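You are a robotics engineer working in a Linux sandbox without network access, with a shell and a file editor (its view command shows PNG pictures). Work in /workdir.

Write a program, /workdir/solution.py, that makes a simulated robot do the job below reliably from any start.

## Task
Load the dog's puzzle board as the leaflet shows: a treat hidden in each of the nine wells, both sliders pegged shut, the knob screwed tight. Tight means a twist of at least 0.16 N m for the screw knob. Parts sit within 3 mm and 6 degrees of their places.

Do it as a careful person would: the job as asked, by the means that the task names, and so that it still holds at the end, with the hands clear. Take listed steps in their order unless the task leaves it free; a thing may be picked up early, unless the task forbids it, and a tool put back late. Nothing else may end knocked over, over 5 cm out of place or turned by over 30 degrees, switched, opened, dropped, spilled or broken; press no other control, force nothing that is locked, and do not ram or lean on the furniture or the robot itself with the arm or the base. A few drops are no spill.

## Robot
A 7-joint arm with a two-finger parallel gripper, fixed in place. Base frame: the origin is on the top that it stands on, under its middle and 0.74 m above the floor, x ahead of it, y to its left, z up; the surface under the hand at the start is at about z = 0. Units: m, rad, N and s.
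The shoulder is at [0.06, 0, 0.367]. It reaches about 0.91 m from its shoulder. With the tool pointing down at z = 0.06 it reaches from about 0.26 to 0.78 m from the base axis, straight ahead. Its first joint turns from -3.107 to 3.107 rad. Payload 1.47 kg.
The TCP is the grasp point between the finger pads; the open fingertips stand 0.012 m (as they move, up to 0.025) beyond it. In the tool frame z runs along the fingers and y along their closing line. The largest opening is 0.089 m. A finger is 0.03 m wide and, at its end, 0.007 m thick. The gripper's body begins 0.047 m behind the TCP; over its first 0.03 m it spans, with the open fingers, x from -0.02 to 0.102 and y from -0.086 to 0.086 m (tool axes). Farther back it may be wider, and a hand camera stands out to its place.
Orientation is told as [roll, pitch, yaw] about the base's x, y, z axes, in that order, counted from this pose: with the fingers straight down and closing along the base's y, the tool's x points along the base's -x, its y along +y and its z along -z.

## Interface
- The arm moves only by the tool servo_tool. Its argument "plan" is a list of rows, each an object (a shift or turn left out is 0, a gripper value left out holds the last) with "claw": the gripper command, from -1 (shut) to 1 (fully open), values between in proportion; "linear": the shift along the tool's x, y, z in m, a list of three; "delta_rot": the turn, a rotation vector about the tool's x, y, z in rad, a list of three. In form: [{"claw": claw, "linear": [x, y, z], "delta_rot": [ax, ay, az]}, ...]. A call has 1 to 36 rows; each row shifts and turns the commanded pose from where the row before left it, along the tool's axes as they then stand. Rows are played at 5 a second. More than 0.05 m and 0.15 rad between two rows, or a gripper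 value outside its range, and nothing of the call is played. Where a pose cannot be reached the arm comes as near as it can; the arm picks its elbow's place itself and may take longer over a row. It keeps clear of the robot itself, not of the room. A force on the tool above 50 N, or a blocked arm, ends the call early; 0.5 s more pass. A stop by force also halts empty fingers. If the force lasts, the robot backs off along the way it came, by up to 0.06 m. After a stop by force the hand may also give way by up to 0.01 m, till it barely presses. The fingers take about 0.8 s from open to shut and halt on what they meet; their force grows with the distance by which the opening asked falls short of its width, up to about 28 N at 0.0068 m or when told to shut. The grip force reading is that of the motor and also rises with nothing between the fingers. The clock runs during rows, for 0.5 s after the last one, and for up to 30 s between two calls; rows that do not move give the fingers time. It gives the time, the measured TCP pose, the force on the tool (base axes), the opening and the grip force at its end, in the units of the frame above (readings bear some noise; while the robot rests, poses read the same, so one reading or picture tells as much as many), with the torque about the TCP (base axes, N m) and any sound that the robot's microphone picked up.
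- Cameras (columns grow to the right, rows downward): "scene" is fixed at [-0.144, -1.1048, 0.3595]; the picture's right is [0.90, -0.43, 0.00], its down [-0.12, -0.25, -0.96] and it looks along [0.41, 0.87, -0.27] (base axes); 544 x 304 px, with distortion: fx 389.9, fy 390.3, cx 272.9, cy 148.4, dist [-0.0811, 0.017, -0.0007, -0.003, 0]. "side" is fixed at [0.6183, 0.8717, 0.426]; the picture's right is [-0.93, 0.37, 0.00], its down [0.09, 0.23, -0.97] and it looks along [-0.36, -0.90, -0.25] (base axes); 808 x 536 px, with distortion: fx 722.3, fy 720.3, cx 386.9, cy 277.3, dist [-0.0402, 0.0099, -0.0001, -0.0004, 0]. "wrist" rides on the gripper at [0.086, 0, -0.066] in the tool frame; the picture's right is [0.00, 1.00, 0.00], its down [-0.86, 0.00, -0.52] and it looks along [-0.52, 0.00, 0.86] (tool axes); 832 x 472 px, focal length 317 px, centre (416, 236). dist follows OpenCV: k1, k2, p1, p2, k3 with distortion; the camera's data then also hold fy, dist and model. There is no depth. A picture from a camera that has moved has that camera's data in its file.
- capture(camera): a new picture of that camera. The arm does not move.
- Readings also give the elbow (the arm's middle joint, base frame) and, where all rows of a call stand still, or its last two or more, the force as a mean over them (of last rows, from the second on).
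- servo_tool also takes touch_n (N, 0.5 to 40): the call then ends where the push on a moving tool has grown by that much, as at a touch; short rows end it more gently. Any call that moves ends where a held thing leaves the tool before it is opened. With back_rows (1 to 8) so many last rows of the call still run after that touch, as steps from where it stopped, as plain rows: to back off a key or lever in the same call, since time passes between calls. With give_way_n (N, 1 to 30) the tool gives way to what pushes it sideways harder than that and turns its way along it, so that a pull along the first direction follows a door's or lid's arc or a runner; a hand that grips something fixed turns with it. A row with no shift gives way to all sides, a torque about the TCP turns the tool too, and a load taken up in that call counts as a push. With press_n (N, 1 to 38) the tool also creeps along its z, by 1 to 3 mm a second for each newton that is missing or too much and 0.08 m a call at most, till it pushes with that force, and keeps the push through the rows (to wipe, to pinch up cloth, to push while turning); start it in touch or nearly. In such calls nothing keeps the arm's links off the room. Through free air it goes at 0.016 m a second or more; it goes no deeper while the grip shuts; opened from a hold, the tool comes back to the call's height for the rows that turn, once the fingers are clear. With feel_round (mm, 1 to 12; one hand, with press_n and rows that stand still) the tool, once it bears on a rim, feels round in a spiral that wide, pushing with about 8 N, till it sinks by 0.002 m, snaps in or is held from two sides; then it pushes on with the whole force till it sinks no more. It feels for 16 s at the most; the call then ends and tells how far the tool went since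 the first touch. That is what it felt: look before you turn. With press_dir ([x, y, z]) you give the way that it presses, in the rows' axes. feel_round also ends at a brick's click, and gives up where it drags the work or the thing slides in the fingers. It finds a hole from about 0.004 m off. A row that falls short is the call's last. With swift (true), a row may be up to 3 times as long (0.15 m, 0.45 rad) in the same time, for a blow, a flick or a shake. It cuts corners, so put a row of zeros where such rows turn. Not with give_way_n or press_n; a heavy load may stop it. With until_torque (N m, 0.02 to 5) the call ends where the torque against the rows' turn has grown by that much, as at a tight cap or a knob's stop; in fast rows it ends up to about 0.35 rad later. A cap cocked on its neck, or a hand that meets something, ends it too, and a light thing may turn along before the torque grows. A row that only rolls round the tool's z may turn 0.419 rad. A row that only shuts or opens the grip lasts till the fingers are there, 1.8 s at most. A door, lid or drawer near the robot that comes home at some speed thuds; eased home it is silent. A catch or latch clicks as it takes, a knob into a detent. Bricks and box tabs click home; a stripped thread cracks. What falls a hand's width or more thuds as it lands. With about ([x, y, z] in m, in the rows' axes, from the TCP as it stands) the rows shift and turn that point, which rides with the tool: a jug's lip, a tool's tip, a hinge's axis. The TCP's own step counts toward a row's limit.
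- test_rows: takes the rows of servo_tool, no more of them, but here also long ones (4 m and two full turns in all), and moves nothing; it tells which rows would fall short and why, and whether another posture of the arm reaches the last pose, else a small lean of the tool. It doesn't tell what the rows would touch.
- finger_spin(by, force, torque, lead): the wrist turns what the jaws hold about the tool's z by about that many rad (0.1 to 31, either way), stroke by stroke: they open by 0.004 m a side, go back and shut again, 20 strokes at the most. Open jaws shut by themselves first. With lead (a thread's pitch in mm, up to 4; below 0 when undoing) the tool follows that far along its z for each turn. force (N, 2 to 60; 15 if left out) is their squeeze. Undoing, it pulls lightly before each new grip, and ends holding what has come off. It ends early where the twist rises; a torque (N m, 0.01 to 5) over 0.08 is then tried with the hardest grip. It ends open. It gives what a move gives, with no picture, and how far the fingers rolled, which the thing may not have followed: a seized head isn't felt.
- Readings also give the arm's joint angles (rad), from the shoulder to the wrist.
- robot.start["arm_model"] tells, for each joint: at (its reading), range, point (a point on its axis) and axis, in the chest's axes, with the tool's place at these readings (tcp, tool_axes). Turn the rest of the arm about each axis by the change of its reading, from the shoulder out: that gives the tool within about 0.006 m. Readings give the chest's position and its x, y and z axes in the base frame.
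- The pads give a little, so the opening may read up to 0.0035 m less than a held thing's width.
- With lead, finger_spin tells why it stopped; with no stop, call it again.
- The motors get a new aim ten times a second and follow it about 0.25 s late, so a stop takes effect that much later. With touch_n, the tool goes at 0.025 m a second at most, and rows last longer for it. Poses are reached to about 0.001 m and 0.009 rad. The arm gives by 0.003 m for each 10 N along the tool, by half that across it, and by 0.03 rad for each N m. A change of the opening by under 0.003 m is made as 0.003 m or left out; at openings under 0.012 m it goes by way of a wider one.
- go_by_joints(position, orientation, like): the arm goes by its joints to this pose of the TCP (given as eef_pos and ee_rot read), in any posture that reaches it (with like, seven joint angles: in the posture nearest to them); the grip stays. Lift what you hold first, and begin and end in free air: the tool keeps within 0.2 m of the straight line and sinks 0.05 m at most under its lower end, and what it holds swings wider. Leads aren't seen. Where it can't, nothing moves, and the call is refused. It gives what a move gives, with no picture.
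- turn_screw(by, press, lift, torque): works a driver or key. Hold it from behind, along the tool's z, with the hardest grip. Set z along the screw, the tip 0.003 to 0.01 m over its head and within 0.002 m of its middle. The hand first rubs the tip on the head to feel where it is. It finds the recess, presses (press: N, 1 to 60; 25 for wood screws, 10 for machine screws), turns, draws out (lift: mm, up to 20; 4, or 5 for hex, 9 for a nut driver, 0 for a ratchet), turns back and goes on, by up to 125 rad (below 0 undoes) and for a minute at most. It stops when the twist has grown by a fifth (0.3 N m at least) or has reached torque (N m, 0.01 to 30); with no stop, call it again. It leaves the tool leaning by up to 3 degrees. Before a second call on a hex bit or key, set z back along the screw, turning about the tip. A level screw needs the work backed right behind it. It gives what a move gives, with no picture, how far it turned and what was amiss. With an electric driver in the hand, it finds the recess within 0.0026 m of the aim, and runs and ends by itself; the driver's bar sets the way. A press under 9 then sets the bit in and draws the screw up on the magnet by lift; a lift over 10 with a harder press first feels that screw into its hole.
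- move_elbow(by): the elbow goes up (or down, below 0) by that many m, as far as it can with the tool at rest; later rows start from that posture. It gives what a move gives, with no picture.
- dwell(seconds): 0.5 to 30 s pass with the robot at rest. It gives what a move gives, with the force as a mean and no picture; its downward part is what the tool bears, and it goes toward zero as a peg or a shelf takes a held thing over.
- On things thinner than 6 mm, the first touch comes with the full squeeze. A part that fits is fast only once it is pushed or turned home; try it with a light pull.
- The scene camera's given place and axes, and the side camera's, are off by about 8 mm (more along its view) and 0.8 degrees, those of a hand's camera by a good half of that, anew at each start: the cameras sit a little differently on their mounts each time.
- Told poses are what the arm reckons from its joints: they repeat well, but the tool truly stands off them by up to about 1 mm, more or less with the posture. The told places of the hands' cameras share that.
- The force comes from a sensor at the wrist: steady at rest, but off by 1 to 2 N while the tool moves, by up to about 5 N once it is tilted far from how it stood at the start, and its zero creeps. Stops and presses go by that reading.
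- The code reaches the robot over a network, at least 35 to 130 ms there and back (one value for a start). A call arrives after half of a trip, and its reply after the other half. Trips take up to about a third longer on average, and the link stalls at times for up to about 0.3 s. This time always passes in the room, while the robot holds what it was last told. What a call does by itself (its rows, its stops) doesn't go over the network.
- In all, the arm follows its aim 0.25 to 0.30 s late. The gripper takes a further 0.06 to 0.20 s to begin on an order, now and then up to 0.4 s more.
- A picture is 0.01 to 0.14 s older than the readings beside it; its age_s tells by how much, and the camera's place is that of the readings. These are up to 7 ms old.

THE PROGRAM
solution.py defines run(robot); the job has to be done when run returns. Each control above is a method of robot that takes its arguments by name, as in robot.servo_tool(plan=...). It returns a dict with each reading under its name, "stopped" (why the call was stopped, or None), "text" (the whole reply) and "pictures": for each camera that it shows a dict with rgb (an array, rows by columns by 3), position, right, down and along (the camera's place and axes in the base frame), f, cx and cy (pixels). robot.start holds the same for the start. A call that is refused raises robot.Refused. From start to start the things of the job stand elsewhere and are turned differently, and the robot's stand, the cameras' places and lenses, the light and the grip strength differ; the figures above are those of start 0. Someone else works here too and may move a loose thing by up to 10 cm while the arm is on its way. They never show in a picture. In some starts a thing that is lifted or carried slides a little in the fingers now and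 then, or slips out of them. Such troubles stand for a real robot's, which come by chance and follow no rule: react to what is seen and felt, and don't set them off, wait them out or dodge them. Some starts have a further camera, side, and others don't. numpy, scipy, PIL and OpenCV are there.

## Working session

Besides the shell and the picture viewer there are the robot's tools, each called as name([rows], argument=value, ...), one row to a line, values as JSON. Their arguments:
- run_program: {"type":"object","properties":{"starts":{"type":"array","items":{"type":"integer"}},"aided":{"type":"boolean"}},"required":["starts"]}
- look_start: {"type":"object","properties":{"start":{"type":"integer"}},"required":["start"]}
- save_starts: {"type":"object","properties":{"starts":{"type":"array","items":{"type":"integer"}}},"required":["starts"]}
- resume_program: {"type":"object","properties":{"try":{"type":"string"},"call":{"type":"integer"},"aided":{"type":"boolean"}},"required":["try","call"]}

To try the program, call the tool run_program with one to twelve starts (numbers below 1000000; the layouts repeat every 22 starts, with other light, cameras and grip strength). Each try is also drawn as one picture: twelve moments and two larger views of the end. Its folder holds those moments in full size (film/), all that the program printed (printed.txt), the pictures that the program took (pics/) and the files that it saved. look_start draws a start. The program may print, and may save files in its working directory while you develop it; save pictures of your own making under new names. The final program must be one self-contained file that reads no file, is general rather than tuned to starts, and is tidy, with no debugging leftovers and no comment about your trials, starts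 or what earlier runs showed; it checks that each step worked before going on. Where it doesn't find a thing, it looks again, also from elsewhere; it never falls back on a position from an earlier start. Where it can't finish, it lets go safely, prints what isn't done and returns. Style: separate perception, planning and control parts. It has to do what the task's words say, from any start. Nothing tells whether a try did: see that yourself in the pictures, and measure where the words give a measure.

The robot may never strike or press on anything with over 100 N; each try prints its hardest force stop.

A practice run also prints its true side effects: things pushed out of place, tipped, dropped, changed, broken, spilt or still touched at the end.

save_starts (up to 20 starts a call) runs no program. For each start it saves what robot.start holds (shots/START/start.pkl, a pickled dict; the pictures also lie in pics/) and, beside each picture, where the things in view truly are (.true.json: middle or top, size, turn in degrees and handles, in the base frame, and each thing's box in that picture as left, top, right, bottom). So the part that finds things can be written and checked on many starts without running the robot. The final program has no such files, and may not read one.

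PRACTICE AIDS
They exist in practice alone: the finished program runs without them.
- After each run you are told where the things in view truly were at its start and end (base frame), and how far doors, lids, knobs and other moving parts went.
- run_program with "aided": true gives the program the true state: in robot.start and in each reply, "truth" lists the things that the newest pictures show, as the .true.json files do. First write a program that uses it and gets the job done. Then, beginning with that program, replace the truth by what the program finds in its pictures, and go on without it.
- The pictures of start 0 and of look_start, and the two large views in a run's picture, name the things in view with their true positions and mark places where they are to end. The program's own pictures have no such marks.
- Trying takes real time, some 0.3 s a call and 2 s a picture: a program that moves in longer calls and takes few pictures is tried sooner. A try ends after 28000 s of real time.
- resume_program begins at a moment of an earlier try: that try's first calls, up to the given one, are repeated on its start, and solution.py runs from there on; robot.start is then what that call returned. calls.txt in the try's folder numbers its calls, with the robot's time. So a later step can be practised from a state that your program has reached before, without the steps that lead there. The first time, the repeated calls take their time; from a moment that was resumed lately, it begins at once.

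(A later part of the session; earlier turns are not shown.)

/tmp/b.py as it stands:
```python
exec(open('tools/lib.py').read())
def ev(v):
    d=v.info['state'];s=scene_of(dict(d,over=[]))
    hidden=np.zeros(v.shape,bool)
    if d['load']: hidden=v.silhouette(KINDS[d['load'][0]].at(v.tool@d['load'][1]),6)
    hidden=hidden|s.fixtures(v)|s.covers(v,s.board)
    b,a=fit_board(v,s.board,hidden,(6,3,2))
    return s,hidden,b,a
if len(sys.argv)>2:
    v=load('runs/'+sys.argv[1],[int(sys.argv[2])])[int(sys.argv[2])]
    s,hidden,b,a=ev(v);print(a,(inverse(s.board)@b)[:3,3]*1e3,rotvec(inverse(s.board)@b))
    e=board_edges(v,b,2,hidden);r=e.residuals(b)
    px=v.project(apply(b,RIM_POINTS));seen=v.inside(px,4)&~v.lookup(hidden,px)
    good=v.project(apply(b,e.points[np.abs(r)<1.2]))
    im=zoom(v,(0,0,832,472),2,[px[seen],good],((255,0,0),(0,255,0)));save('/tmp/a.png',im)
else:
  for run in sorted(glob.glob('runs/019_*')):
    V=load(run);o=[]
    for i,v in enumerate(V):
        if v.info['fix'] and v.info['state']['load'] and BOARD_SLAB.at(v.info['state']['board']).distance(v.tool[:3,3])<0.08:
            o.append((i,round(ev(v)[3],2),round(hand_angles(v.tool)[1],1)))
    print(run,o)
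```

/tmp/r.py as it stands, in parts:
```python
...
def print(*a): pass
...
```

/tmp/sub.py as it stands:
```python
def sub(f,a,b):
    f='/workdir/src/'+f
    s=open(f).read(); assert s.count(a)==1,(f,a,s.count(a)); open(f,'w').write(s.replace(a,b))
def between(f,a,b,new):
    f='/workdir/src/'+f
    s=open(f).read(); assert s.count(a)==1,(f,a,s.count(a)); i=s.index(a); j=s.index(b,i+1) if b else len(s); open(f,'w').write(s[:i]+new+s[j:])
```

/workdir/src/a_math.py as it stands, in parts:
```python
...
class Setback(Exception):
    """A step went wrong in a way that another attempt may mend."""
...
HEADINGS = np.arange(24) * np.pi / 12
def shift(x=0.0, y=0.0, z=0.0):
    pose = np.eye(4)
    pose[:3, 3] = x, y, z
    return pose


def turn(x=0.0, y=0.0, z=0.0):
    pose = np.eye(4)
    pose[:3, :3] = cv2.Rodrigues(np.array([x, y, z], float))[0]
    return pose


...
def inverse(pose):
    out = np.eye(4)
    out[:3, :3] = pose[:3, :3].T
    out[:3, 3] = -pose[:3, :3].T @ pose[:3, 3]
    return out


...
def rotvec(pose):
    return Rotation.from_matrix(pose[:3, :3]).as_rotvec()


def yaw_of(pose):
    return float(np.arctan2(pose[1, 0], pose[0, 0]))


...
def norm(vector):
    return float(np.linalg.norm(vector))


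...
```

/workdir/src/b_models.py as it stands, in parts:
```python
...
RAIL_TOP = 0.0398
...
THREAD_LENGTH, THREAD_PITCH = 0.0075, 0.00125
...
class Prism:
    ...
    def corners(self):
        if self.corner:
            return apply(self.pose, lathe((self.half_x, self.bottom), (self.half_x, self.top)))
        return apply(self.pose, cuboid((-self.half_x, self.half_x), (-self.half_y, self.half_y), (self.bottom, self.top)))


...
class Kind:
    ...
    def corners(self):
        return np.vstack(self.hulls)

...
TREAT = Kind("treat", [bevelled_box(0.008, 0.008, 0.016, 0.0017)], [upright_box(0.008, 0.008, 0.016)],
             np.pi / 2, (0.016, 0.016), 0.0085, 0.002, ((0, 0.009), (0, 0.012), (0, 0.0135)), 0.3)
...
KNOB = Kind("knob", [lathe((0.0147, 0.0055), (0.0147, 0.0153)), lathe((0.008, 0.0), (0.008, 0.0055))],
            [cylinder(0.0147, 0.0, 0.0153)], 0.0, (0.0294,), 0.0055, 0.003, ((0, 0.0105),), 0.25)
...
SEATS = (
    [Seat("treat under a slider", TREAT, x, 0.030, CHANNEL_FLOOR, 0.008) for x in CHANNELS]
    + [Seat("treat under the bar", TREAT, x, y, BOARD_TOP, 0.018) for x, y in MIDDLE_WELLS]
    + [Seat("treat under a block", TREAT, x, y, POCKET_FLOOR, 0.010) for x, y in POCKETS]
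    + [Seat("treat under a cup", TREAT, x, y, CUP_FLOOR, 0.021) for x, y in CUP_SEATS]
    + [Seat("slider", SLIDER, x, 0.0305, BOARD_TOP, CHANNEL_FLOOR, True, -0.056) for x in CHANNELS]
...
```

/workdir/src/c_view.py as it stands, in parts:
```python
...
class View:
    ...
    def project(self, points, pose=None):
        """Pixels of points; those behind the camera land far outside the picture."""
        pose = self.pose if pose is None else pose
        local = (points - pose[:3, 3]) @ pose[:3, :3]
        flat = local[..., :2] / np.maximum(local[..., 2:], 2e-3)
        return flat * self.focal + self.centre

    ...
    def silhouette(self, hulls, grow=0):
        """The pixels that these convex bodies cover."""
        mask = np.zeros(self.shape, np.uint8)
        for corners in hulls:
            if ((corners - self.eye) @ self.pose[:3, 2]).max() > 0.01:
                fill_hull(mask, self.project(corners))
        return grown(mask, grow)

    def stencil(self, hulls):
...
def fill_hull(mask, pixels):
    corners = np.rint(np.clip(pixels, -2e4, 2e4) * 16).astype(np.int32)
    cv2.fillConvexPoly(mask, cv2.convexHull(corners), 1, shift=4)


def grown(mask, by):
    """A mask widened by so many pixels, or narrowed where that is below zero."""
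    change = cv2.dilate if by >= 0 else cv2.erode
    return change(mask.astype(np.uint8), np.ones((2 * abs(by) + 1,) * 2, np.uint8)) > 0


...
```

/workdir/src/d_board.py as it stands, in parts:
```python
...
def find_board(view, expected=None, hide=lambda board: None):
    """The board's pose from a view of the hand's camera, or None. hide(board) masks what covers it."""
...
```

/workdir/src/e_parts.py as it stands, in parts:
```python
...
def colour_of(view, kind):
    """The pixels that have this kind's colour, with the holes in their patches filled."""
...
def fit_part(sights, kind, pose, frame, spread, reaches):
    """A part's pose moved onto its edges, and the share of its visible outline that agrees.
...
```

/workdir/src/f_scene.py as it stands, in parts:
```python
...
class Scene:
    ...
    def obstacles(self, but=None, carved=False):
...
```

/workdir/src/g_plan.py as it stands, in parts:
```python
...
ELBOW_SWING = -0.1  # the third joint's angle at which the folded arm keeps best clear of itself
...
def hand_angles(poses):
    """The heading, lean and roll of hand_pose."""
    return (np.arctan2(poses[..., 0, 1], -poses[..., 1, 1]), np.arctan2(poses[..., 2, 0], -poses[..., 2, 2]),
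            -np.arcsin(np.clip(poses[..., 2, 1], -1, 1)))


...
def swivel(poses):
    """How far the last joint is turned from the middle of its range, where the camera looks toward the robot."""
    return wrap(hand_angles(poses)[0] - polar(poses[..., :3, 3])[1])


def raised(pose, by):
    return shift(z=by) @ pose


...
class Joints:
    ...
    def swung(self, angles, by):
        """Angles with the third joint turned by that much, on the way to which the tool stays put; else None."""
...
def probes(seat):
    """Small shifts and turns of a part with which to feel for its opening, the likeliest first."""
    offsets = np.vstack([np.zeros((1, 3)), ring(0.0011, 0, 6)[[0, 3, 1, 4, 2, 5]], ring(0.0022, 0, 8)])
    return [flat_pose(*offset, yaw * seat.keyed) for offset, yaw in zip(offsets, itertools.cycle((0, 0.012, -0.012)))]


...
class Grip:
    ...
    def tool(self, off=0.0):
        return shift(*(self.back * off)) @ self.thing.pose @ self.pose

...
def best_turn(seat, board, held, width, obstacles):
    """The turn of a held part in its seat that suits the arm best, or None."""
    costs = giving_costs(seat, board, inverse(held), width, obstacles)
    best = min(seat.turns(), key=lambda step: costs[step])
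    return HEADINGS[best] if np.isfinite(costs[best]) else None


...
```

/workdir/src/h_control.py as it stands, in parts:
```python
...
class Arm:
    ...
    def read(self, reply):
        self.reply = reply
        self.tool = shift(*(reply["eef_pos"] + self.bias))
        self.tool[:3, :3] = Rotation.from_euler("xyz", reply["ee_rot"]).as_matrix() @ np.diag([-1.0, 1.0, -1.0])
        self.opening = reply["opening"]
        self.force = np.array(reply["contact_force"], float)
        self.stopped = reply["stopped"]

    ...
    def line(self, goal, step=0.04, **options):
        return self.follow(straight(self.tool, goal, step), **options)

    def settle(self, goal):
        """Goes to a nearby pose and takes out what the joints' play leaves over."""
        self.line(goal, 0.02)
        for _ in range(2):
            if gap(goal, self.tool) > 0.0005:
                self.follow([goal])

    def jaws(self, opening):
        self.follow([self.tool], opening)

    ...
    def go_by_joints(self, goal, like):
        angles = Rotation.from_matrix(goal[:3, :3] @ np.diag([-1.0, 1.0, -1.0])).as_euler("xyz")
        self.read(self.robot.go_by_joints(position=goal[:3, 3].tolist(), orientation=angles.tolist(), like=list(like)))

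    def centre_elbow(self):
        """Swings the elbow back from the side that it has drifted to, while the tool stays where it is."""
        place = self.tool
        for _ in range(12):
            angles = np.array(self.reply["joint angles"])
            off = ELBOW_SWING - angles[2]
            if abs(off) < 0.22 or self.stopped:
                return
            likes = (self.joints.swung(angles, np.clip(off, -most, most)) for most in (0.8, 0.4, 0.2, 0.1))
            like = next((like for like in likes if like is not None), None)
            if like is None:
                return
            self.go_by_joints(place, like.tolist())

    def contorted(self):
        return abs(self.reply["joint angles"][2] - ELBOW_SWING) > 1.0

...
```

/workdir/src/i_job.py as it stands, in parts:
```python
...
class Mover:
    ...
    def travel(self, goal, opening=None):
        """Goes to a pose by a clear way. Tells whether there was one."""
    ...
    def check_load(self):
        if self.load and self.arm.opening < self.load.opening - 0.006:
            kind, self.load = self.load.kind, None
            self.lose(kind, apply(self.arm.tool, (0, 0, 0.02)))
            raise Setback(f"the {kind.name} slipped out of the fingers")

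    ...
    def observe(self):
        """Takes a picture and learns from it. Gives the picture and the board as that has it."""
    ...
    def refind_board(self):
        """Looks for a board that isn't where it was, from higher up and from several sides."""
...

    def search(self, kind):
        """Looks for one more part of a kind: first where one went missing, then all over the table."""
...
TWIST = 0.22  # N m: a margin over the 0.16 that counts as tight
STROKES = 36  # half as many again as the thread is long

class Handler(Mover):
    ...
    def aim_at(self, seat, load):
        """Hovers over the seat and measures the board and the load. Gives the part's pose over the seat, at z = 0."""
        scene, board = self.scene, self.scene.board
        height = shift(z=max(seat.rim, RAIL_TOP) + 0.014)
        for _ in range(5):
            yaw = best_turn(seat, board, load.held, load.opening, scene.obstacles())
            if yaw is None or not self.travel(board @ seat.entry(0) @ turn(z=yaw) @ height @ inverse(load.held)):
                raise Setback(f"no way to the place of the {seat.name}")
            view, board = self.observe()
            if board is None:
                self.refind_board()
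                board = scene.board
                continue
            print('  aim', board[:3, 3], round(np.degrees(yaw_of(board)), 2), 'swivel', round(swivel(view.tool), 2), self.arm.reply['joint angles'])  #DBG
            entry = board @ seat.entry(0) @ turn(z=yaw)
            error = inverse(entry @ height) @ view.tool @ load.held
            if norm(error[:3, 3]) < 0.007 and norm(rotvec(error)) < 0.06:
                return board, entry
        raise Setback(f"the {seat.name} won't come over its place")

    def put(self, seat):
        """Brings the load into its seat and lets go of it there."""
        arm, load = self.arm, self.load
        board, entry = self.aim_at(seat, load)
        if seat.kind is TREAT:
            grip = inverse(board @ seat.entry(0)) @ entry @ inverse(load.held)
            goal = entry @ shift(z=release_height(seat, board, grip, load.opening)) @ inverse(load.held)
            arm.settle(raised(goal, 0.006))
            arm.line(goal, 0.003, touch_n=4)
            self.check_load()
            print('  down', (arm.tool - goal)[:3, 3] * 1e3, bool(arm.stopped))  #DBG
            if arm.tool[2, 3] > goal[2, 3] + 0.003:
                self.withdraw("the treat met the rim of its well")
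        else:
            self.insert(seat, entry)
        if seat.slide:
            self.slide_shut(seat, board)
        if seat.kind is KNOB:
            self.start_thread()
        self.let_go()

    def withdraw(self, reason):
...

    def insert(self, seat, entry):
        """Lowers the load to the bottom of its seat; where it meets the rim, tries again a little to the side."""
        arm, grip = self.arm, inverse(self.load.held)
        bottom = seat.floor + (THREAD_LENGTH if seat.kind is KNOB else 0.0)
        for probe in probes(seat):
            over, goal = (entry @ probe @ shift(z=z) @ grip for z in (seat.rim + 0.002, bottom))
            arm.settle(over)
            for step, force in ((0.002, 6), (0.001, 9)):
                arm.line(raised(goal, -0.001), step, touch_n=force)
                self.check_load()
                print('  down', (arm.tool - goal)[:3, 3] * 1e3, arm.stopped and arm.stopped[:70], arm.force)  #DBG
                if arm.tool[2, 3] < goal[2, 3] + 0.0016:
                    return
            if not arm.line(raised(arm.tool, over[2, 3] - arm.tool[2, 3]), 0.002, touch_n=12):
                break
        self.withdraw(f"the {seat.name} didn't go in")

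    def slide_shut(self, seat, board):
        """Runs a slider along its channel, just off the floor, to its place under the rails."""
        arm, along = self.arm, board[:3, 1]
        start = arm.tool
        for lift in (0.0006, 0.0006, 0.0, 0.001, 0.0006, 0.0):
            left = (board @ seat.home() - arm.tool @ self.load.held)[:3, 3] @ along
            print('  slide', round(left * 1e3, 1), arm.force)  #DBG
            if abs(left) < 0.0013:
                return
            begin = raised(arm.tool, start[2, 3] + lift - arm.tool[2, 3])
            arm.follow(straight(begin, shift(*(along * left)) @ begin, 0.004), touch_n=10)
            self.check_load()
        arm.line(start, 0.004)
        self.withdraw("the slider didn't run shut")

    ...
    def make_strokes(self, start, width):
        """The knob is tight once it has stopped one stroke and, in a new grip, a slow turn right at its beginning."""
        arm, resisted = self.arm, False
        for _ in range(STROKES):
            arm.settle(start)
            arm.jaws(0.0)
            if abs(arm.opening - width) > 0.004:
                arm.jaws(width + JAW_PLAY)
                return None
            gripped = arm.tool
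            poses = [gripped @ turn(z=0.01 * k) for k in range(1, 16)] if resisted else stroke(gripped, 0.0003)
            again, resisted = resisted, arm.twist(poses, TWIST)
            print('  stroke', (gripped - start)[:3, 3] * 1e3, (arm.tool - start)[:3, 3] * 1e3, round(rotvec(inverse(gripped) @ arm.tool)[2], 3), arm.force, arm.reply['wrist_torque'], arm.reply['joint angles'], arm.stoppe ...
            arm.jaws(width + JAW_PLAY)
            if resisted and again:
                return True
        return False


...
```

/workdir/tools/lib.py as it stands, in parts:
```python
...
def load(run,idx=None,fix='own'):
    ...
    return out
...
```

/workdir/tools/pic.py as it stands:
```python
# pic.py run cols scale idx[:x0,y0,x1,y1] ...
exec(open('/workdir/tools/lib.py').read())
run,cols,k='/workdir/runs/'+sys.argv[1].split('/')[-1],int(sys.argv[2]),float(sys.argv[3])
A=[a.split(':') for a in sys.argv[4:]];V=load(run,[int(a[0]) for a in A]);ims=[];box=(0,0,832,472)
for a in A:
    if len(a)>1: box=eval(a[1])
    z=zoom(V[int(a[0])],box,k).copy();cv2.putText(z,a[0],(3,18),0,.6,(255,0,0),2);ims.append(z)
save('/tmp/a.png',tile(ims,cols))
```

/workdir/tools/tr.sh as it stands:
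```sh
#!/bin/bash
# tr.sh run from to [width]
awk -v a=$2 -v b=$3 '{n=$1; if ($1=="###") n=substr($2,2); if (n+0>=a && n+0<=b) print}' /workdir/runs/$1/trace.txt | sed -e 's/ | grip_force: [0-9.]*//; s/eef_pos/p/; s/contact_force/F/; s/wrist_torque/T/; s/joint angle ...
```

```bash
cd /workdir && cat > /tmp/e3.py <<'E'
exec(open('/tmp/sub.py').read())
sub('c_view.py','''            if ((corners - self.eye) @ self.pose[:3, 2]).max() > 0.01:
                fill_hull(mask, self.project(corners))
        return grown(mask, grow)
''','''            corners = self.front_part(corners)
            if len(corners):
                fill_hull(mask, self.project(corners))
        return grown(mask, grow)

    def front_part(self, corners):
        """The corners of what is left of a convex body once it is cut off just before the lens."""
        depths = (corners - self.eye) @ self.pose[:3, 2] - 0.02
        front = depths > 0
        shares = depths[front, None] / (depths[front, None] - depths[~front])
        cuts = corners[front, None] + (corners[~front] - corners[front, None]) * shares[..., None]
        return np.vstack([corners[front], cuts.reshape(-1, 3)])
''')
between('i_job.py','        scene, board = self.scene, self.scene.board\n        height','    def put(self','''        scene, board, refound = self.scene, self.scene.board, False
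        height = shift(z=max(seat.rim, RAIL_TOP) + 0.014)
        for _ in range(5):
            yaw = best_turn(seat, board, load.held, load.opening, scene.obstacles())
            if yaw is None or not self.travel(board @ seat.entry(0) @ turn(z=yaw) @ height @ inverse(load.held)):
                raise Setback(f"no way to the place of the {seat.name}")
            view, board = self.observe()
            if board is None and not refound:
                self.refind_board()
                board, refound = scene.board, True
                continue
            board = scene.board if board is None else board
            print('  aim', board[:3, 3], round(np.degrees(yaw_of(board)), 2), 'swivel', round(swivel(view.tool), 2), self.arm.reply['joint angles'])  #DBG
            entry = board @ seat.entry(0) @ turn(z=yaw)
            error = inverse(entry @ height) @ view.tool @ load.held
            if norm(error[:3, 3]) < 0.007 and norm(rotvec(error)) < 0.06:
                return board, entry
        raise Setback(f"the {seat.name} won't come over its place")

''')
E
python3 /tmp/e3.py; python3 /tmp/b.py 019_start15 35; tools/tr.sh 019_start11 640 663 270; tools/tr.sh 019_start11 716 728 270; python3 tools/truth.py runs/019_start11 block,board,bar 62 63 64; python3 tools/pic.py runs/019_start11 2 1 62 63 64 60
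```

```text
0.9798270893371758 [ 1.09862375 -0.22867919 -0.27802347] [-0.00072297  0.00151586  0.00085998]
640 go_by_joints {'position': [0.1753037626170152,-0.21937730910148753,0.09109996775338328],'orientation': [0.0,-0.1499999999999999,1.5690000000000002],'like': [-1.0031364083661773,-0.006351462927972401,-0.10000000000000003,2.9108221439531903,0.18251665080793184,0.37741
641 go_by_joints {'position': [0.1753037626170152,-0.21937730910148753,0.09109996775338328],'orientation': [0.0,-0.1499999999999999,1.5690000000000002],'like': [-1.0031364083661773,-0.006351462927972401,-0.10000000000000003,2.9108221439531903,0.18251665080793184,0.37741
642 go_by_joints {'position': [0.1753037626170152,-0.21937730910148753,0.09109996775338328],'orientation': [0.0,-0.1499999999999999,1.5690000000000002],'like': [-1.0031364083661773,-0.006351462927972401,-0.10000000000000003,2.9108221439531903,0.18251665080793184,0.37741
643 capture {'camera': 'wrist'} -> pic 62 None
### [643 p62]    held block 0.9 [ 0.134  0.075 -0.024] [ 0.015  0.143 -0.093]
### [643 p62]   aim [ 0.243 -0.172 -0.   ] -90.25 swivel -0.48 [-0.684,-0.007,-0.421,2.911,0.176,0.377,0.298]
644 {'plan': 2} -> p: [0.1761,-0.2183,0.0769] | r: [0.002,-0.15,1.569] | F: [-0.4,-0.2,-0.6] | T: [0.01,0.01,0.01] | o: 0.0347 | J: [-0.67,0.072,-0.389,2.901,0.321,0.323,0.201]
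645 {'plan': 1} -> p: [0.1753,-0.2181,0.076] | r: [0.0,-0.15,1.569] | F: [0.3,-0.4,0.0] | T: [0.01,0.01,0.02] | o: 0.0347 | J: [-0.672,0.075,-0.386,2.902,0.332,0.318,0.19]
646 {'plan': 7,'touch_n': 6} -> p: [0.1755,-0.2183,0.0706] | r: [0.0,-0.15,1.569] | F: [-0.3,-0.3,1.0] | T: [-0.02,0.02,0.02] | o: 0.0347 | J: [-0.677,0.108,-0.363,2.894,0.394,0.298,0.147] | stopped in row 5: touch
### [646 p62]   down [ 0.01  -0.503  4.213] stopped in row 5: the force on the tool changed by as much as was aske [-0.3 -0.3  1. ]
647 {'plan': 7,'touch_n': 9} -> p: [0.175,-0.2179,0.0701] | r: [0.0,-0.143,1.567] | F: [0.0,-0.6,-0.2] | T: [0.0,0.0,0.03] | o: 0.0347 | J: [-0.675,0.108,-0.361,2.899,0.4,0.288,0.145] | stopped in row 4: touch
### [647 p62]   down [-0.49  -0.103  3.713] stopped in row 4: the force on the tool changed by as much as was aske [ 0.  -0.6 -0.2]
648 {'plan': 5,'touch_n': 12} -> p: [0.1753,-0.2181,0.0768] | r: [0.005,-0.155,1.567] | F: [0.1,-0.1,-0.6] | T: [0.02,-0.01,0.02] | o: 0.0347 | J: [-0.665,0.073,-0.398,2.897,0.314,0.33,0.206]
649 {'plan': 1} -> p: [0.1752,-0.2168,0.077] | r: [0.0,-0.142,1.576] | F: [0.3,-1.2,0.2] | T: [-0.01,-0.07,-0.02] | o: 0.0347 | J: [-0.663,0.065,-0.394,2.911,0.318,0.307,0.199]
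650 {'plan': 7,'touch_n': 6} -> p: [0.1755,-0.2171,0.0767] | r: [-0.004,-0.141,1.572] | F: [0.4,-2.0,0.3] | T: [-0.01,-0.04,0.0] | o: 0.0347 | J: [-0.663,0.068,-0.391,2.911,0.332,0.305,0.19] | stopped in row 3: touch
### [650 p62]   down [-0.019 -0.404 10.314] stopped in row 3: the force on the tool changed by as much as was aske [ 0.4 -2.   0.3]
651 {'plan': 13,'touch_n': 9} -> p: [0.1754,-0.2176,0.0707] | r: [0.0,-0.145,1.578] | F: [0.2,-3.1,-1.0] | T: [-0.1,0.02,-0.04] | o: 0.0347 | J: [-0.668,0.106,-0.368,2.899,0.393,0.291,0.143] | stopped in row 11: touch
### [651 p62]   down [-0.119 -0.904  4.314] stopped in row 11: the force on the tool changed by as much as was ask [ 0.2 -3.1 -1. ]
652 {'plan': 4,'touch_n': 12} -> p: [0.1761,-0.2178,0.0752] | r: [0.006,-0.147,1.581] | F: [-0.7,-4.9,-2.2] | T: [-0.19,0.06,-0.08] | o: 0.0347 | J: [-0.656,0.08,-0.394,2.901,0.319,0.314,0.195]
653 {'plan': 1} -> p: [0.1747,-0.2167,0.0772] | r: [-0.002,-0.164,1.559] | F: [0.6,0.0,-0.1] | T: [0.0,0.0,0.03] | o: 0.0347 | J: [-0.667,0.07,-0.4,2.897,0.333,0.34,0.192]
654 {'plan': 1} -> p: [0.1756,-0.219,0.0767] | r: [0.003,-0.152,1.559] | F: [0.0,0.0,-0.5] | T: [0.01,0.0,0.02] | o: 0.0347 | J: [-0.66,0.075,-0.401,2.897,0.323,0.325,0.208]
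655 {'plan': 7,'touch_n': 6} -> p: [0.1759,-0.2188,0.0762] | r: [0.003,-0.152,1.557] | F: [-0.1,-0.1,-0.2] | T: [0.02,0.0,0.02] | o: 0.0347 | J: [-0.658,0.079,-0.4,2.897,0.33,0.323,0.206] | stopped in row 3: touch
### [655 p62]   down [0.439 0.098 9.812] stopped in row 3: the force on the tool changed by as much as was aske [-0.1 -0.1 -0.2]
656 {'plan': 12,'touch_n': 9} -> p: [0.1754,-0.2189,0.0762] | r: [0.0,-0.148,1.559] | F: [-0.1,0.2,0.4] | T: [0.03,0.01,0.02] | o: 0.0347 | J: [-0.66,0.077,-0.398,2.901,0.339,0.316,0.195] | stopped in row 4: touch
### [656 p62]   down [-0.061 -0.002  9.812] stopped in row 4: the force on the tool changed by as much as was aske [-0.1  0.2  0.4]
657 {'plan': 1,'touch_n': 12} -> p: [0.1753,-0.2188,0.0758] | r: [0.0,-0.148,1.559] | F: [0.1,0.0,0.0] | T: [0.03,-0.01,0.02] | o: 0.0347 | J: [-0.66,0.079,-0.398,2.901,0.34,0.316,0.194]
658 {'plan': 1} -> p: [0.1748,-0.2183,0.0771] | r: [0.007,-0.152,1.567] | F: [-0.1,-0.1,-0.6] | T: [0.03,-0.03,0.02] | o: 0.0347 | J: [-0.654,0.072,-0.407,2.901,0.307,0.326,0.213]
659 {'plan': 1} -> p: [0.1751,-0.2174,0.0763] | r: [0.007,-0.152,1.567] | F: [-0.4,-0.8,1.0] | T: [0.04,0.0,0.02] | o: 0.0347 | J: [-0.654,0.075,-0.403,2.901,0.316,0.323,0.209]
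660 {'plan': 1} -> p: [0.1744,-0.2172,0.0766] | r: [-0.003,-0.148,1.566] | F: [1.9,-0.5,1.1] | T: [0.05,-0.06,-0.03] | o: 0.0347 | J: [-0.66,0.07,-0.4,2.908,0.335,0.316,0.188]
661 {'plan': 7,'touch_n': 6} -> p: [0.1743,-0.2173,0.0764] | r: [-0.003,-0.152,1.567] | F: [0.3,-0.8,0.2] | T: [0.05,-0.01,0.02] | o: 0.0347 | J: [-0.661,0.072,-0.401,2.904,0.34,0.321,0.182] | stopped in row 3: touch
### [661 p62]   down [-0.24  -0.057 10.011] stopped in row 3: the force on the tool changed by as much as was aske [ 0.3 -0.8  0.2]
662 {'plan': 13,'touch_n': 9} -> p: [0.1751,-0.2177,0.0694] | r: [0.0,-0.152,1.569] | F: [2.6,-1.1,-0.6] | T: [0.0,-0.08,0.01] | o: 0.0347 | J: [-0.665,0.113,-0.372,2.892,0.414,0.298,0.133] | stopped in row 12: touch
### [662 p62]   down [ 0.56  -0.457  3.011] stopped in row 12: the force on the tool changed by as much as was ask [ 2.6 -1.1 -0.6]
663 {'plan': 5,'touch_n': 12} -> p: [0.1746,-0.217,0.0764] | r: [0.003,-0.15,1.567] | F: [0.6,-2.6,0.4] | T: [-0.03,0.0,0.01] | o: 0.0347 | J: [-0.649,0.072,-0.408,2.904,0.321,0.319,0.202]
716 {'plan': 1,'touch_n': 12} -> p: [0.177,-0.2153,0.0763] | r: [0.003,-0.154,1.555] | F: [0.0,-0.1,-0.5] | T: [0.01,-0.01,0.02] | o: 0.0347 | J: [-0.618,0.073,-0.429,2.902,0.339,0.325,0.209]
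717 {'plan': 10,'touch_n': 15} -> p: [0.1771,-0.2158,0.1113] | r: [0.003,-0.154,1.553] | F: [-0.2,-0.2,-0.7] | T: [0.03,-0.03,0.01] | o: 0.0347 | J: [-0.67,-0.126,-0.469,2.922,0.016,0.473,0.44]
### [717 p62] Setback: the block didn't go in.
718 go_by_joints {'position': [0.17699117978879636,-0.2165541434123066,0.1114827584772982],'orientation': [0.0030000000000001137,-0.15399999999999991,1.553],'like': [-1.008686070418595,-0.11354140019188189,-0.09999999999999998,2.920790537584441,0.12289944355751438,0.476
### [718 p62] fill ('block',0.045)
719 test_rows {'plan': 2} -> every row is in reach
720 {'plan': 2} -> p: [0.1754,-0.2183,0.0908] | r: [0.003,-0.155,1.564] | F: [0.2,0.0,-0.5] | T: [0.0,0.02,0.02] | o: 0.0347 | J: [-1.004,-0.005,-0.098,2.909,0.18,0.384,0.304]
721 capture {'camera': 'wrist'} -> pic 63 None
### [721 p63]    held block 0.71 [ 0.574 -0.001  0.077] [-0.024  0.123  0.117]
### [721 p63]   aim [ 0.243 -0.172  0.   ] -90.27 swivel -0.49 [-1.004,-0.005,-0.098,2.909,0.18,0.384,0.304]
722 {'plan': 2} -> p: [0.1753,-0.218,0.0766] | r: [-0.005,-0.15,1.564] | F: [0.1,-0.2,-0.4] | T: [0.04,0.0,0.02] | o: 0.0347 | J: [-0.997,0.065,-0.086,2.906,0.267,0.312,0.236]
723 {'plan': 1} -> p: [0.1756,-0.2166,0.0763] | r: [0.004,-0.155,1.571] | F: [-0.1,-0.1,-0.4] | T: [0.02,-0.01,0.01] | o: 0.0347 | J: [-0.991,0.066,-0.089,2.904,0.241,0.319,0.255]
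724 {'plan': 1} -> p: [0.1765,-0.2172,0.0763] | r: [0.003,-0.155,1.564] | F: [0.0,-0.1,-0.6] | T: [0.02,-0.01,0.02] | o: 0.0347 | J: [-0.99,0.068,-0.087,2.901,0.248,0.319,0.262]
725 {'plan': 7,'touch_n': 6} -> p: [0.1763,-0.2182,0.0745] | r: [0.003,-0.155,1.562] | F: [0.0,-0.2,-0.7] | T: [0.04,-0.01,0.01] | o: 0.0347 | J: [-0.991,0.08,-0.087,2.897,0.257,0.312,0.251] | stopped in row 4: touch
### [725 p63]   down [ 0.575 -0.758  7.968] stopped in row 4: the force on the tool changed by as much as was aske [ 0.  -0.2 -0.7]
726 {'plan': 11,'touch_n': 9} -> p: [0.1754,-0.2175,0.0675] | r: [0.003,-0.152,1.562] | F: [-0.5,0.8,7.3] | T: [0.3,0.13,0.03] | o: 0.0347 | J: [-0.995,0.115,-0.073,2.896,0.297,0.278,0.22]
### [726 p63]   down [-0.325 -0.058  0.968] None [-0.5  0.8  7.3]
727 {'plan': 1,'claw': 0.01} -> p: [0.1753,-0.2176,0.0674] | r: [0.004,-0.154,1.563] | F: [0.1,-0.1,-0.3] | T: [0.04,0.01,0.02] | o: 0.0448 | J: [-0.995,0.115,-0.073,2.896,0.297,0.278,0.22]
728 {'plan': 4} -> p: [0.1747,-0.2169,0.1158] | r: [0.004,-0.152,1.562] | F: [0.1,0.0,-0.4] | T: [0.02,0.01,0.01] | o: 0.0448 | J: [-1.0,-0.14,-0.122,2.923,0.099,0.496,0.367]
62 puzzle board [0.244, -0.173, 0.031] y-90.0 t0 z[0.0, 0.062]; bone block [0.175, -0.219, 0.066] y-90.0 t0 z[0.053, 0.079]; bone block [0.176, -0.128, 0.042] y-91.0 t0 z[0.029, 0.055]
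63 puzzle board [0.244, -0.173, 0.031] y-90.0 t0 z[0.0, 0.062]; bone block [0.175, -0.218, 0.065] y-90.0 t1 z[0.052, 0.079]; bone block [0.176, -0.127, 0.042] y-91.0 t0 z[0.029, 0.055]
64 puzzle board [0.244, -0.173, 0.031] y-90.0 t0 z[0.0, 0.062]; bone block [0.175, -0.217, 0.042] y-90.0 t0 z[0.029, 0.055]; bone block [0.176, -0.127, 0.042] y-91.0 t0 z[0.029, 0.055]
```

View /tmp/a.png

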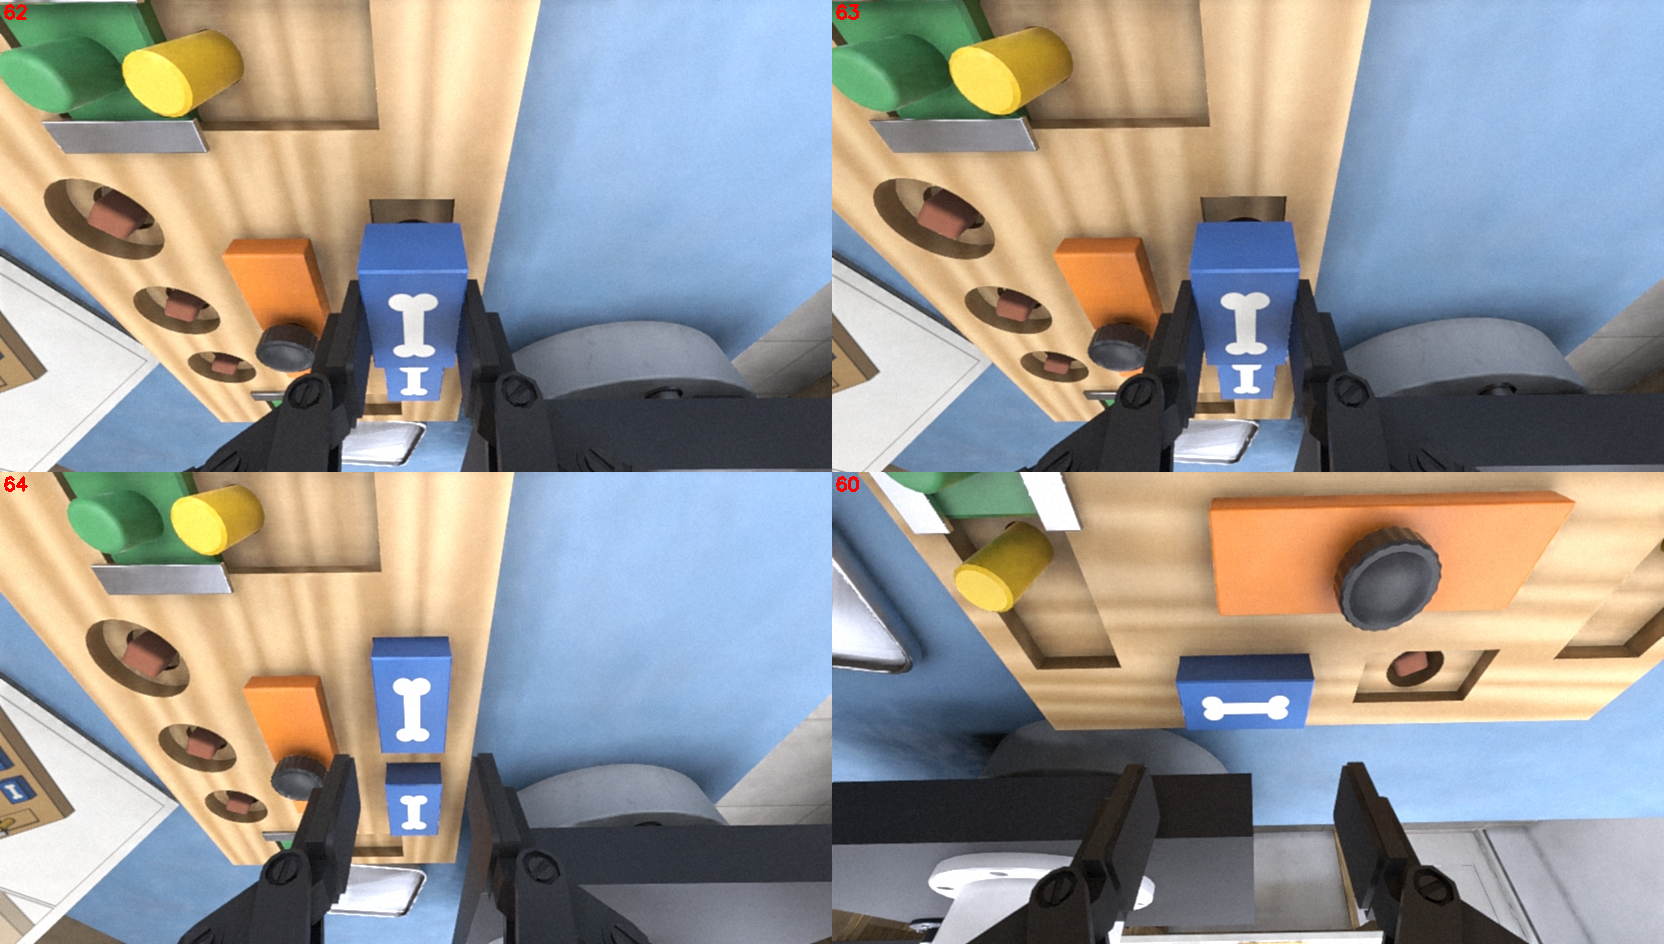

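```bash
cd /workdir && cat > /tmp/e4.py <<'E'
exec(open('/tmp/sub.py').read())
between('i_job.py','    def insert(self','    def slide_shut','''    def insert(self, seat, entry):
        """Lowers the load to the bottom of its seat; where it meets the rim, tries again a little to the side."""
        arm, grip = self.arm, inverse(self.load.held)
        bottom = seat.floor + (THREAD_LENGTH if seat.kind is KNOB else 0.0)
        for probe in probes(seat):
            over, goal = (entry @ probe @ shift(z=z) @ grip for z in (seat.rim + 0.003, bottom))
            arm.settle(over)
            if self.push_home(goal, seat.rim - bottom):
                return
            if not arm.line(raised(arm.tool, over[2, 3] - arm.tool[2, 3]), 0.002, touch_n=12):
                break
        self.withdraw(f"the {seat.name} didn't go in")

    def push_home(self, goal, depth):
        """Goes down to the goal, so far under a rim. A part that is past the rim and rubs is pushed on harder."""
        arm, aim = self.arm, goal
        for step, force in ((0.002, 6), (0.001, 9), (0.001, 11), (0.001, 11), (0.001, 11)):
            arm.line(raised(aim, -0.001), step, touch_n=force)
            self.check_load()
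            print('  down', (arm.tool - goal)[:3, 3] * 1e3, bool(arm.stopped), arm.force)  #DBG
            left = arm.tool[2, 3] - goal[2, 3]
            if left < 0.0016 or force > 6 and left > depth - 0.003:
                break
            aim = raised(arm.tool, -left)
        return left < 0.0016

''')
between('h_control.py','        place = self.tool\n        for _ in range(12)','    def contorted','''        place, last = self.tool, np.inf
        while not self.stopped:
            angles = np.array(self.reply["joint angles"])
            off = ELBOW_SWING - angles[2]
            if not 0.22 < abs(off) < last - 0.03:
                return
            likes = (self.joints.swung(angles, np.clip(off, -most, most)) for most in (0.8, 0.4, 0.2, 0.1))
            like, last = next((like for like in likes if like is not None), None), abs(off)
            if like is None:
                return
            self.go_by_joints(place, like.tolist())

''')
sub('i_job.py','''            arm.settle(start)
            arm.jaws(0.0)
''','''            arm.line(start)
            arm.centre_elbow()
            arm.settle(start)
            arm.jaws(0.0)
''')
sub('i_job.py','STROKES = 36  # half as many again as the thread is long','STROKES = 60  # at most; 24 whole ones take the knob down its thread')
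E
python3 /tmp/e4.py; grep -n "def holds_treat" -A48 src/e_parts.py; sed -n 1,73p src/e_parts.py; grep -c go_by_joints runs/019*/trace.txt
```

```text
150:def holds_treat(view, board, seat, hidden):
151-    """Whether a treat is seen down in its well, with nothing of it out on the rim."""
152-    def within(radius, low, high):
153-        return view.silhouette([apply(board @ shift(seat.x, seat.y), lathe((radius, low), (radius, high)))])
154-
155-    top = seat.floor + TREAT.height
156-    well = within(WELL_RADIUS, seat.rim, max(seat.rim, top)) & within(WELL_RADIUS, seat.floor, top)
157-    treat = colour_of(view, TREAT) & ~hidden
158-    inside, outside = (treat & well).sum(), (treat & within(0.026, seat.rim, seat.rim + 0.016) & ~grown(well, 2)).sum()
159-    face = within(TREAT.widths[0] / 2, top, top).sum()
160-    print('   well', round(inside / max(face, 1), 2), round(outside / max(face, 1), 2))  #DBG
161-    return inside > 0.5 * face > 0 and outside < 0.12 * inside
162-
163-
164-def holds_part(view, board, seat, hidden):
165-    """Whether a part is seen in its seat, by what stands out of the board."""
166-    sunk = min(seat.rim, BOARD_TOP) - seat.floor
167-    hulls = [np.c_[hull[:, :2], np.maximum(hull[:, 2], min(sunk, hull[:, 2].max()))] for hull in seat.kind.hulls]
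168-    home, shown = board @ seat.home(), replace(seat.kind, hulls=hulls)
169-    view.masks[shown] = colour_of(view, seat.kind)
170-    pose, agreement = fit_part([(view, hidden)], shown, home, home, (0.003, 0.003, 1e-6, 1e-6, 1e-6, 0.1), (6, 3, 2))
171-    in_sight, coloured = coverage(view, shown, pose, hidden)
172-    turned = abs(yaw_of(inverse(home) @ pose)) if seat.keyed else 0.0
173-    print('   seat', seat.name, np.round([agreement, in_sight, coloured, gap(pose, home) * 1e3, np.degrees(turned)], 2))  #DBG
174-    return agreement > 0.5 and in_sight > 0.4 and coloured > 0.7 and gap(pose, home) < 0.0026 and turned < 0.09
175-
176-
177-# =============================================================================
178-# Perception: parts that lie anyhow
179-# =============================================================================
180-
181-def patches(view, kind, hidden, floor_at):
182-    """The patches of a kind's colour that are of about a part's size, each with about where that part would be."""
183-    mask = grown(grown(colour_of(view, kind) & ~hidden, -2), 2)
184-    count, labels, stats, middles = cv2.connectedComponentsWithStats(mask.astype(np.uint8))
185-    for label in range(1, count):
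186-        place = view.on_plane(middles[label], floor_at(middles[label], kind) + 0.01)
187-        area = view.stencil(kind.at(shift(*place)))[0].sum()
188-        if 0.25 * area < stats[label, cv2.CC_STAT_AREA] < 3.5 * area and norm(place - view.eye) < 0.7:
189-            yield labels == label, place
190-
191-
192-def triangulate(views, masks):
193-    """The point nearest to the rays through the masks' middles."""
194-    rays = [unit(view.on_plane(np.argwhere(mask).mean(0)[::-1], 0) - view.eye) for view, mask in zip(views, masks)]
195-    across = [np.eye(3) - np.outer(ray, ray) for ray in rays]
196-    return np.linalg.lstsq(np.vstack(across), np.concatenate([a @ view.eye for a, view in zip(across, views)]), rcond=None)[0]
197-
198-


# =============================================================================
# Perception: the loose parts
# =============================================================================

def colour_of(view, kind):
    """The pixels that have this kind's colour, with the holes in their patches filled."""
    if kind not in view.masks:
        table = view.tinted((190, 235), (0.13, 0.42))
        hue, sat, val = ([np.median(c[table]) for c in (view.hue, view.sat, view.val)] if table.sum() > 3000
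                         else (211, 0.29, np.percentile(view.val, 60)))
        if kind is BLOCK:
            mask = view.tinted((205, 240), (0.3, 1)) & ((view.sat - sat) / 0.13 + (view.hue - hue) / 8 > 1.2)
        elif kind is KNOB:
            mask = (view.sat < 0.15) & (view.val < 0.85 * val) | (view.sat < 0.4) & (view.val < 0.36 * val)
            mask &= ~view.fingers
        elif kind is TREAT:
            mask = view.tinted((5, 25), (0.3, 0.66), 50) | view.tinted((3, 25), (0.42, 0.78), 18) & (view.val <= 50)
        else:
            mask = view.tinted(*{CUP: ((-14, 9), (0.48, 1)), BAR: ((16, 29.5), (0.54, 1), 70),
                                 PEG: ((37.5, 64), (0.42, 1), 45), SLIDER: ((95, 165), (0.2, 1), 25)}[kind])
        contours, _ = cv2.findContours(grown(grown(mask, -1), 1).astype(np.uint8), cv2.RETR_EXTERNAL, cv2.CHAIN_APPROX_SIMPLE)
        view.masks[kind] = cv2.drawContours(np.zeros(view.shape, np.uint8), contours, -1, 1, cv2.FILLED) > 0
    return view.masks[kind]


def part_edges(view, kind, pose, reach, hidden):
    """Looks for the step from the part's colour to its surroundings along its outline and its bore."""
    points, normals = view.outline(kind.at(pose))
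    rim = np.zeros(len(points), bool)
    if kind.bore:
        circle = apply(pose, ring(kind.bore, kind.height if pose[2, 2] > 0 else 0.0, 48))
        along = view.project(np.roll(circle, -1, 0)) - view.project(np.roll(circle, 1, 0))
        inward = unit(np.c_[along[:, 1], -along[:, 0]])
        inward *= np.sign(((view.project(circle).mean(0) - view.project(circle)) * inward).sum(1))[:, None]
        points, normals, rim = np.vstack([points, circle]), np.vstack([normals, inward]), np.r_[rim, np.ones(48, bool)]
    pixels = view.project(points)
    seen = view.inside(pixels, reach + 2) & ~view.lookup(hidden, pixels) & ~view.lookup(hidden, pixels + 2 * normals)
    points, pixels, normals, rim = points[seen], pixels[seen], normals[seen], rim[seen]
    offsets = np.arange(-reach - 2.5, reach + 2.6, 0.5)
    colours = np.stack([view.profiles(view.smooth[..., c], pixels, normals, offsets) for c in range(3)])
    step = np.linalg.norm(colours[..., 2:-6] - colours[..., 6:-2], axis=0)
    member = view.profiles(colour_of(view, kind).astype(np.float32), pixels, normals, offsets)
    leaves = (member[:, :-8] - member[:, 8:] > 0.3) | rim[:, None]
    offset, strength = peak(step, offsets[4:-4], np.where(leaves, 1.0, 0.3 if reach <= 2 else 0.0))
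    good = strength > 10
    return Edges(view, apply(inverse(pose), points[good]), (pixels + normals * offset[:, None])[good], normals[good],
                 int(seen.sum()))


def fit_part(sights, kind, pose, frame, spread, reaches):
    """A part's pose moved onto its edges, and the share of its visible outline that agrees.

    sights are (view, hidden pixels) pairs; spread tells how far the part may shift along and turn about frame's axes.
    """
    local, total = inverse(frame) @ pose, np.zeros(6)
    for reach in reaches:
        found = [part_edges(view, kind, frame @ motion(total) @ local, reach, hidden) for view, hidden in sights]
        count = sum(len(edges.points) for edges in found)
        if count < 8:
            return pose, 0.0
        noise = max(1, reach / 2) * max(1, np.sqrt(count / 40))
        total = robust_fit(lambda x: np.concatenate([e.residuals(frame @ motion(x) @ local) for e in found]) / noise,
                           total, max(0.6, reach / 3) / noise, spread, 3)
    pose = frame @ motion(total) @ local
    return pose, sum(edges.support(pose, 1.3) for edges in found) / sum(edges.sought for edges in found)


def fit_resting(view, kind, pose, hidden):
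    return fit_part([(view, hidden)], kind, pose, shift(*pose[:3, 3]), (0.02, 0.02, 1e-6, 1e-6, 1e-6, 0.3), (6, 3, 2))


runs/019_start11/trace.txt:185
runs/019_start15/trace.txt:239
runs/019_start6/trace.txt:227
```

```bash
cd /workdir && cat > /tmp/w.py <<'E'
exec(open('tools/lib.py').read())
import re
def fit(view,board,seat):
    sunk=seat.rim-seat.floor
    hulls=[np.c_[h[:,:2],np.maximum(h[:,2],min(sunk,0.010))] for h in TREAT.hulls]
    shown=replace(TREAT,hulls=hulls);view.masks[shown]=colour_of(view,TREAT)
    home=board@seat.home()
    fits=[fit_part([(view,view.fingers)],shown,home@turn(z=y),home,(0.005,0.005,1e-6,1e-6,1e-6,0.3),(12,6,3,2)) for y in HEADINGS[:6]]
    p,a=max(fits,key=lambda f:f[1]);return (inverse(home)@p)[:2,3]*1e3,a
for run in sorted(glob.glob('runs/01[679]_*')):
    idx=sorted({int(re.search(r' p(\d+)\]',l)[1]) for l in open(run+'/log.txt') if ' well ' in l and float(l.split()[-2])>0.4})[:14]
    V=load(run,idx)
    for i in idx:
        v=V[i];d=v.info['state'];T=[t for t in (v.info['truth'] or []) if 'treat' in t['name']]
        b=find_board(v,d['board'])
        if b is None or not T: continue
        seat=SEATS[min(len(d['filled'])-1,8)]
        if i in (73,): seat=SEATS[6]
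        tb=next(t for t in v.info['truth'] if 'board' in t['name'])
        t=min(T,key=lambda t:norm(np.array(t['centre'][:2])-(b@seat.home())[:2,3]))
        off=(inverse(b@seat.home())@np.r_[t['centre'],1])[:3]*1e3
        o,a=fit(v,b,seat)
        if seat.floor>0.02 or norm(off[:2])>2.2 or t['tilt']: print(run[5:],i,seat.name[12:],'true',off.round(0),t['tilt'],'fit',o.round(1),round(a,2),'lean',round(hand_angles(v.tool)[1],1))
E
python3 /tmp/w.py
```

```text
016_start2 27 a cup true [-0.  1.  8.] 0 fit [-0.6 -0.2] 0.7 lean -0.3
016_start2 30 a cup true [-0. -1.  8.] 0 fit [-0.5 -1.5] 0.66 lean -0.3
016_start2 33 a cup true [1. 2. 8.] 0 fit [0.7 0.4] 0.8 lean -0.6
016_start4 23 a block true [1. 3. 8.] 0 fit [ 1.1 -2.2] 0.58 lean -0.3
016_start4 29 a cup true [0. 3. 9.] 0 fit [0.5 0.7] 0.57 lean -0.0
016_start4 32 a cup true [1. 1. 9.] 0 fit [ 0.4 -0.1] 0.7 lean -0.0
016_start4 36 a cup true [0. 2. 8.] 0 fit [0.9 2.3] 0.58 lean -0.3
017_start10 27 a cup true [0. 0. 8.] 0 fit [ 0.4 -0.1] 0.79 lean 0.0
017_start10 30 a cup true [1. 1. 8.] 0 fit [ 0.7 -0.4] 0.71 lean -0.2
017_start10 35 a cup true [-1. -0.  8.] 0 fit [-0.3 -0.8] 0.89 lean -0.0
017_start11 30 a cup true [-2.  0.  8.] 0 fit [-0.3  0.7] 0.84 lean 0.2
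017_start11 34 a cup true [-2. -0.  8.] 0 fit [-0.7 -0.2] 0.87 lean 0.2
017_start11 38 a cup true [0. 0. 7.] 0 fit [1.7 0.8] 0.68 lean 0.0
017_start13 27 a cup true [-0.  0.  9.] 0 fit [-0.3 -0.7] 0.69 lean 0.0
017_start13 31 a cup true [0. 0. 8.] 0 fit [ 0.3 -0. ] 0.67 lean 0.0
017_start13 35 a cup true [-0.  1.  8.] 0 fit [-0.1  1.5] 0.67 lean 0.0
017_start4 12 a slider true [2. 1. 8.] 0 fit [1.6 0.1] 0.85 lean 0.0
017_start4 23 a block true [-2.  4.  8.] 0 fit [-0.7  2.2] 0.52 lean -0.3
017_start4 29 a cup true [1. 2. 8.] 0 fit [0.7 1. ] 0.53 lean 0.0
017_start4 32 a cup true [0. 1. 8.] 0 fit [0.2 0.9] 0.68 lean 0.0
017_start4 35 a cup true [ 2.  1. 10.] 19 fit [ 0.8 -1. ] 0.66 lean -0.6
017_start6 27 a cup true [-1.  0.  8.] 0 fit [-1.4 -0.5] 0.78 lean 0.0
017_start6 30 a cup true [0. 0. 8.] 0 fit [-0.6  0.2] 0.75 lean -0.0
017_start6 33 a cup true [-1.  1.  8.] 0 fit [-2.1  0.8] 0.69 lean -0.0
019_start11 10 a slider true [-1.  3.  8.] 0 fit [-0.6  0.2] 0.83 lean -0.2
019_start11 31 a cup true [-1.  2.  8.] 0 fit [-1.  -0.1] 0.65 lean -0.4
019_start11 35 a cup true [-1.  1.  8.] 0 fit [-0.4  0.3] 0.69 lean -0.3
019_start11 38 a cup true [-0.  1.  8.] 0 fit [-0.2 -0.4] 0.71 lean -0.1
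019_start15 73 a cup true [ 2.  2. 11.] 20 fit [2.  1.1] 0.48 lean 0.2
019_start15 77 a cup true [0. 0. 8.] 0 fit [-1.   0.3] 0.86 lean 0.0
019_start15 81 a cup true [1. 0. 9.] 0 fit [ 0.1 -0.5] 0.67 lean 0.0
019_start6 29 a cup true [-1.  1.  8.] 0 fit [-0.6 -0.3] 0.71 lean -0.0
019_start6 32 a cup true [-0.  2.  8.] 0 fit [-1.   0.8] 0.65 lean -0.1
019_start6 35 a cup true [-0.  1.  8.] 0 fit [-0.6  0.7] 0.73 lean -0.1
```

```bash
cd /workdir && python3 - <<'E'
import pickle
L=pickle.load(open('runs/019_start6/views.pkl','rb'))
for i in (3,35,53,len(L)-1):
    T=L[i]['truth']
    print(i,len(T),{t['name'] for t in T})
    print([t for t in T if 'treat' in t['name']][0])
    print([t for t in T if 'knob' in t['name'] or 'bar' in t['name']])
E
grep -h gripped runs/019_start6/log.txt | cut -c1-50 | tr '\n' ';'; tail -5 runs/019_start6/printed.txt; head -3 runs/019_start6/calls.txt | cut -c1-300
```

```text
3 16 {'liver treat', 'cover cup', 'slider lid', 'bone block', 'puzzle board'}
{'name': 'liver treat', 'centre': [0.171, 0.509, 0.012], 'size': [0.016, 0.016, 0.016], 'yaw': -86.0, 'tilt': 0, 'foot_top_z': [0.004, 0.02]}
[]
35 16 {'liver treat', 'cover cup', 'slider lid', 'bone block', 'puzzle board'}
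{'name': 'liver treat', 'centre': [0.283, 0.036, 0.016], 'size': [0.016, 0.016, 0.016], 'yaw': -177.0, 'tilt': 0, 'foot_top_z': [0.008, 0.024]}
[]
53 16 {'liver treat', 'cover cup', 'slider lid', 'bone block', 'puzzle board'}
{'name': 'liver treat', 'centre': [0.283, 0.035, 0.016], 'size': [0.016, 0.016, 0.016], 'yaw': -177.0, 'tilt': 0, 'foot_top_z': [0.008, 0.024]}
[]
70 16 {'liver treat', 'cover cup', 'slider lid', 'bone block', 'puzzle board'}
{'name': 'liver treat', 'centre': [0.281, 0.034, 0.016], 'size': [0.016, 0.016, 0.016], 'yaw': -178.0, 'tilt': 0, 'foot_top_z': [0.008, 0.024]}
[]
[54 p7]   gripped 0.0151 27.5 [ 0.565 -0.233  0.88;[70 p10]   gripped 0.0151 28.1 [-0.398  0.324 -0.0;[89 p13]   gripped 0.0151 27.7 [0.497 0.108 0.954];[104 p16]   gripped 0.0151 27.8 [0.744 0.051 0.094;[121 p19]   gripped 0.0151 28.1 [-0.075  0.122 -0.;[145 p24]   gripped 0.0151 28.1 [-0.208 -0.113  0.;[163 p27]   gripped 0.0151 28.4 [0.076 0.305 0.419;[179 p30]   gripped 0.0151 27.6 [ 0.125 -0.301  0.;[196 p33]   gripped 0.0151 27.6 [-0.646 -0.131  0.;[227 p36]   gripped 0.016 27.3 [-0.055 -0.301 -0.3;[265 p39]   gripped 0.016 28.7 [-0.09   0.172  0.5;[333 p42]   gripped 0.016 28.1 [-0.036 -0.249  0.2;[393 p45]   gripped 0.016 27.8 [-0.271  0.08  -0.1;[412 p48]   gripped 0.0359 28.4 [ 0.933 -0.004  0.;[455 p51]   gripped 0.0296 27.9 [-0.335 -0.036  0.;[638 p55]   gripped 0.0609 27.1 [ 0.063 -0.123 -0.;[674 p58]   gripped 0.0609 27.6 [ 0.04  -0.077  0.;[692 p61]   gripped 0.016 28.0 [0.359 0.221 0.379];[712 p64]   gripped 0.016 27.8 [ 0.565 -1.319 -0.2;[778 p67]   gripped 0.016 27.9 [0.225 0.432 0.91 ];[138 p23] Setback: the treat wasn't seen where it had been.
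[794 p70] Done: the board is loaded.
real 1203 cpu 38
1 1.4 s servo_tool
2 4.8 s go_by_joints
3 4.9 s capture
```

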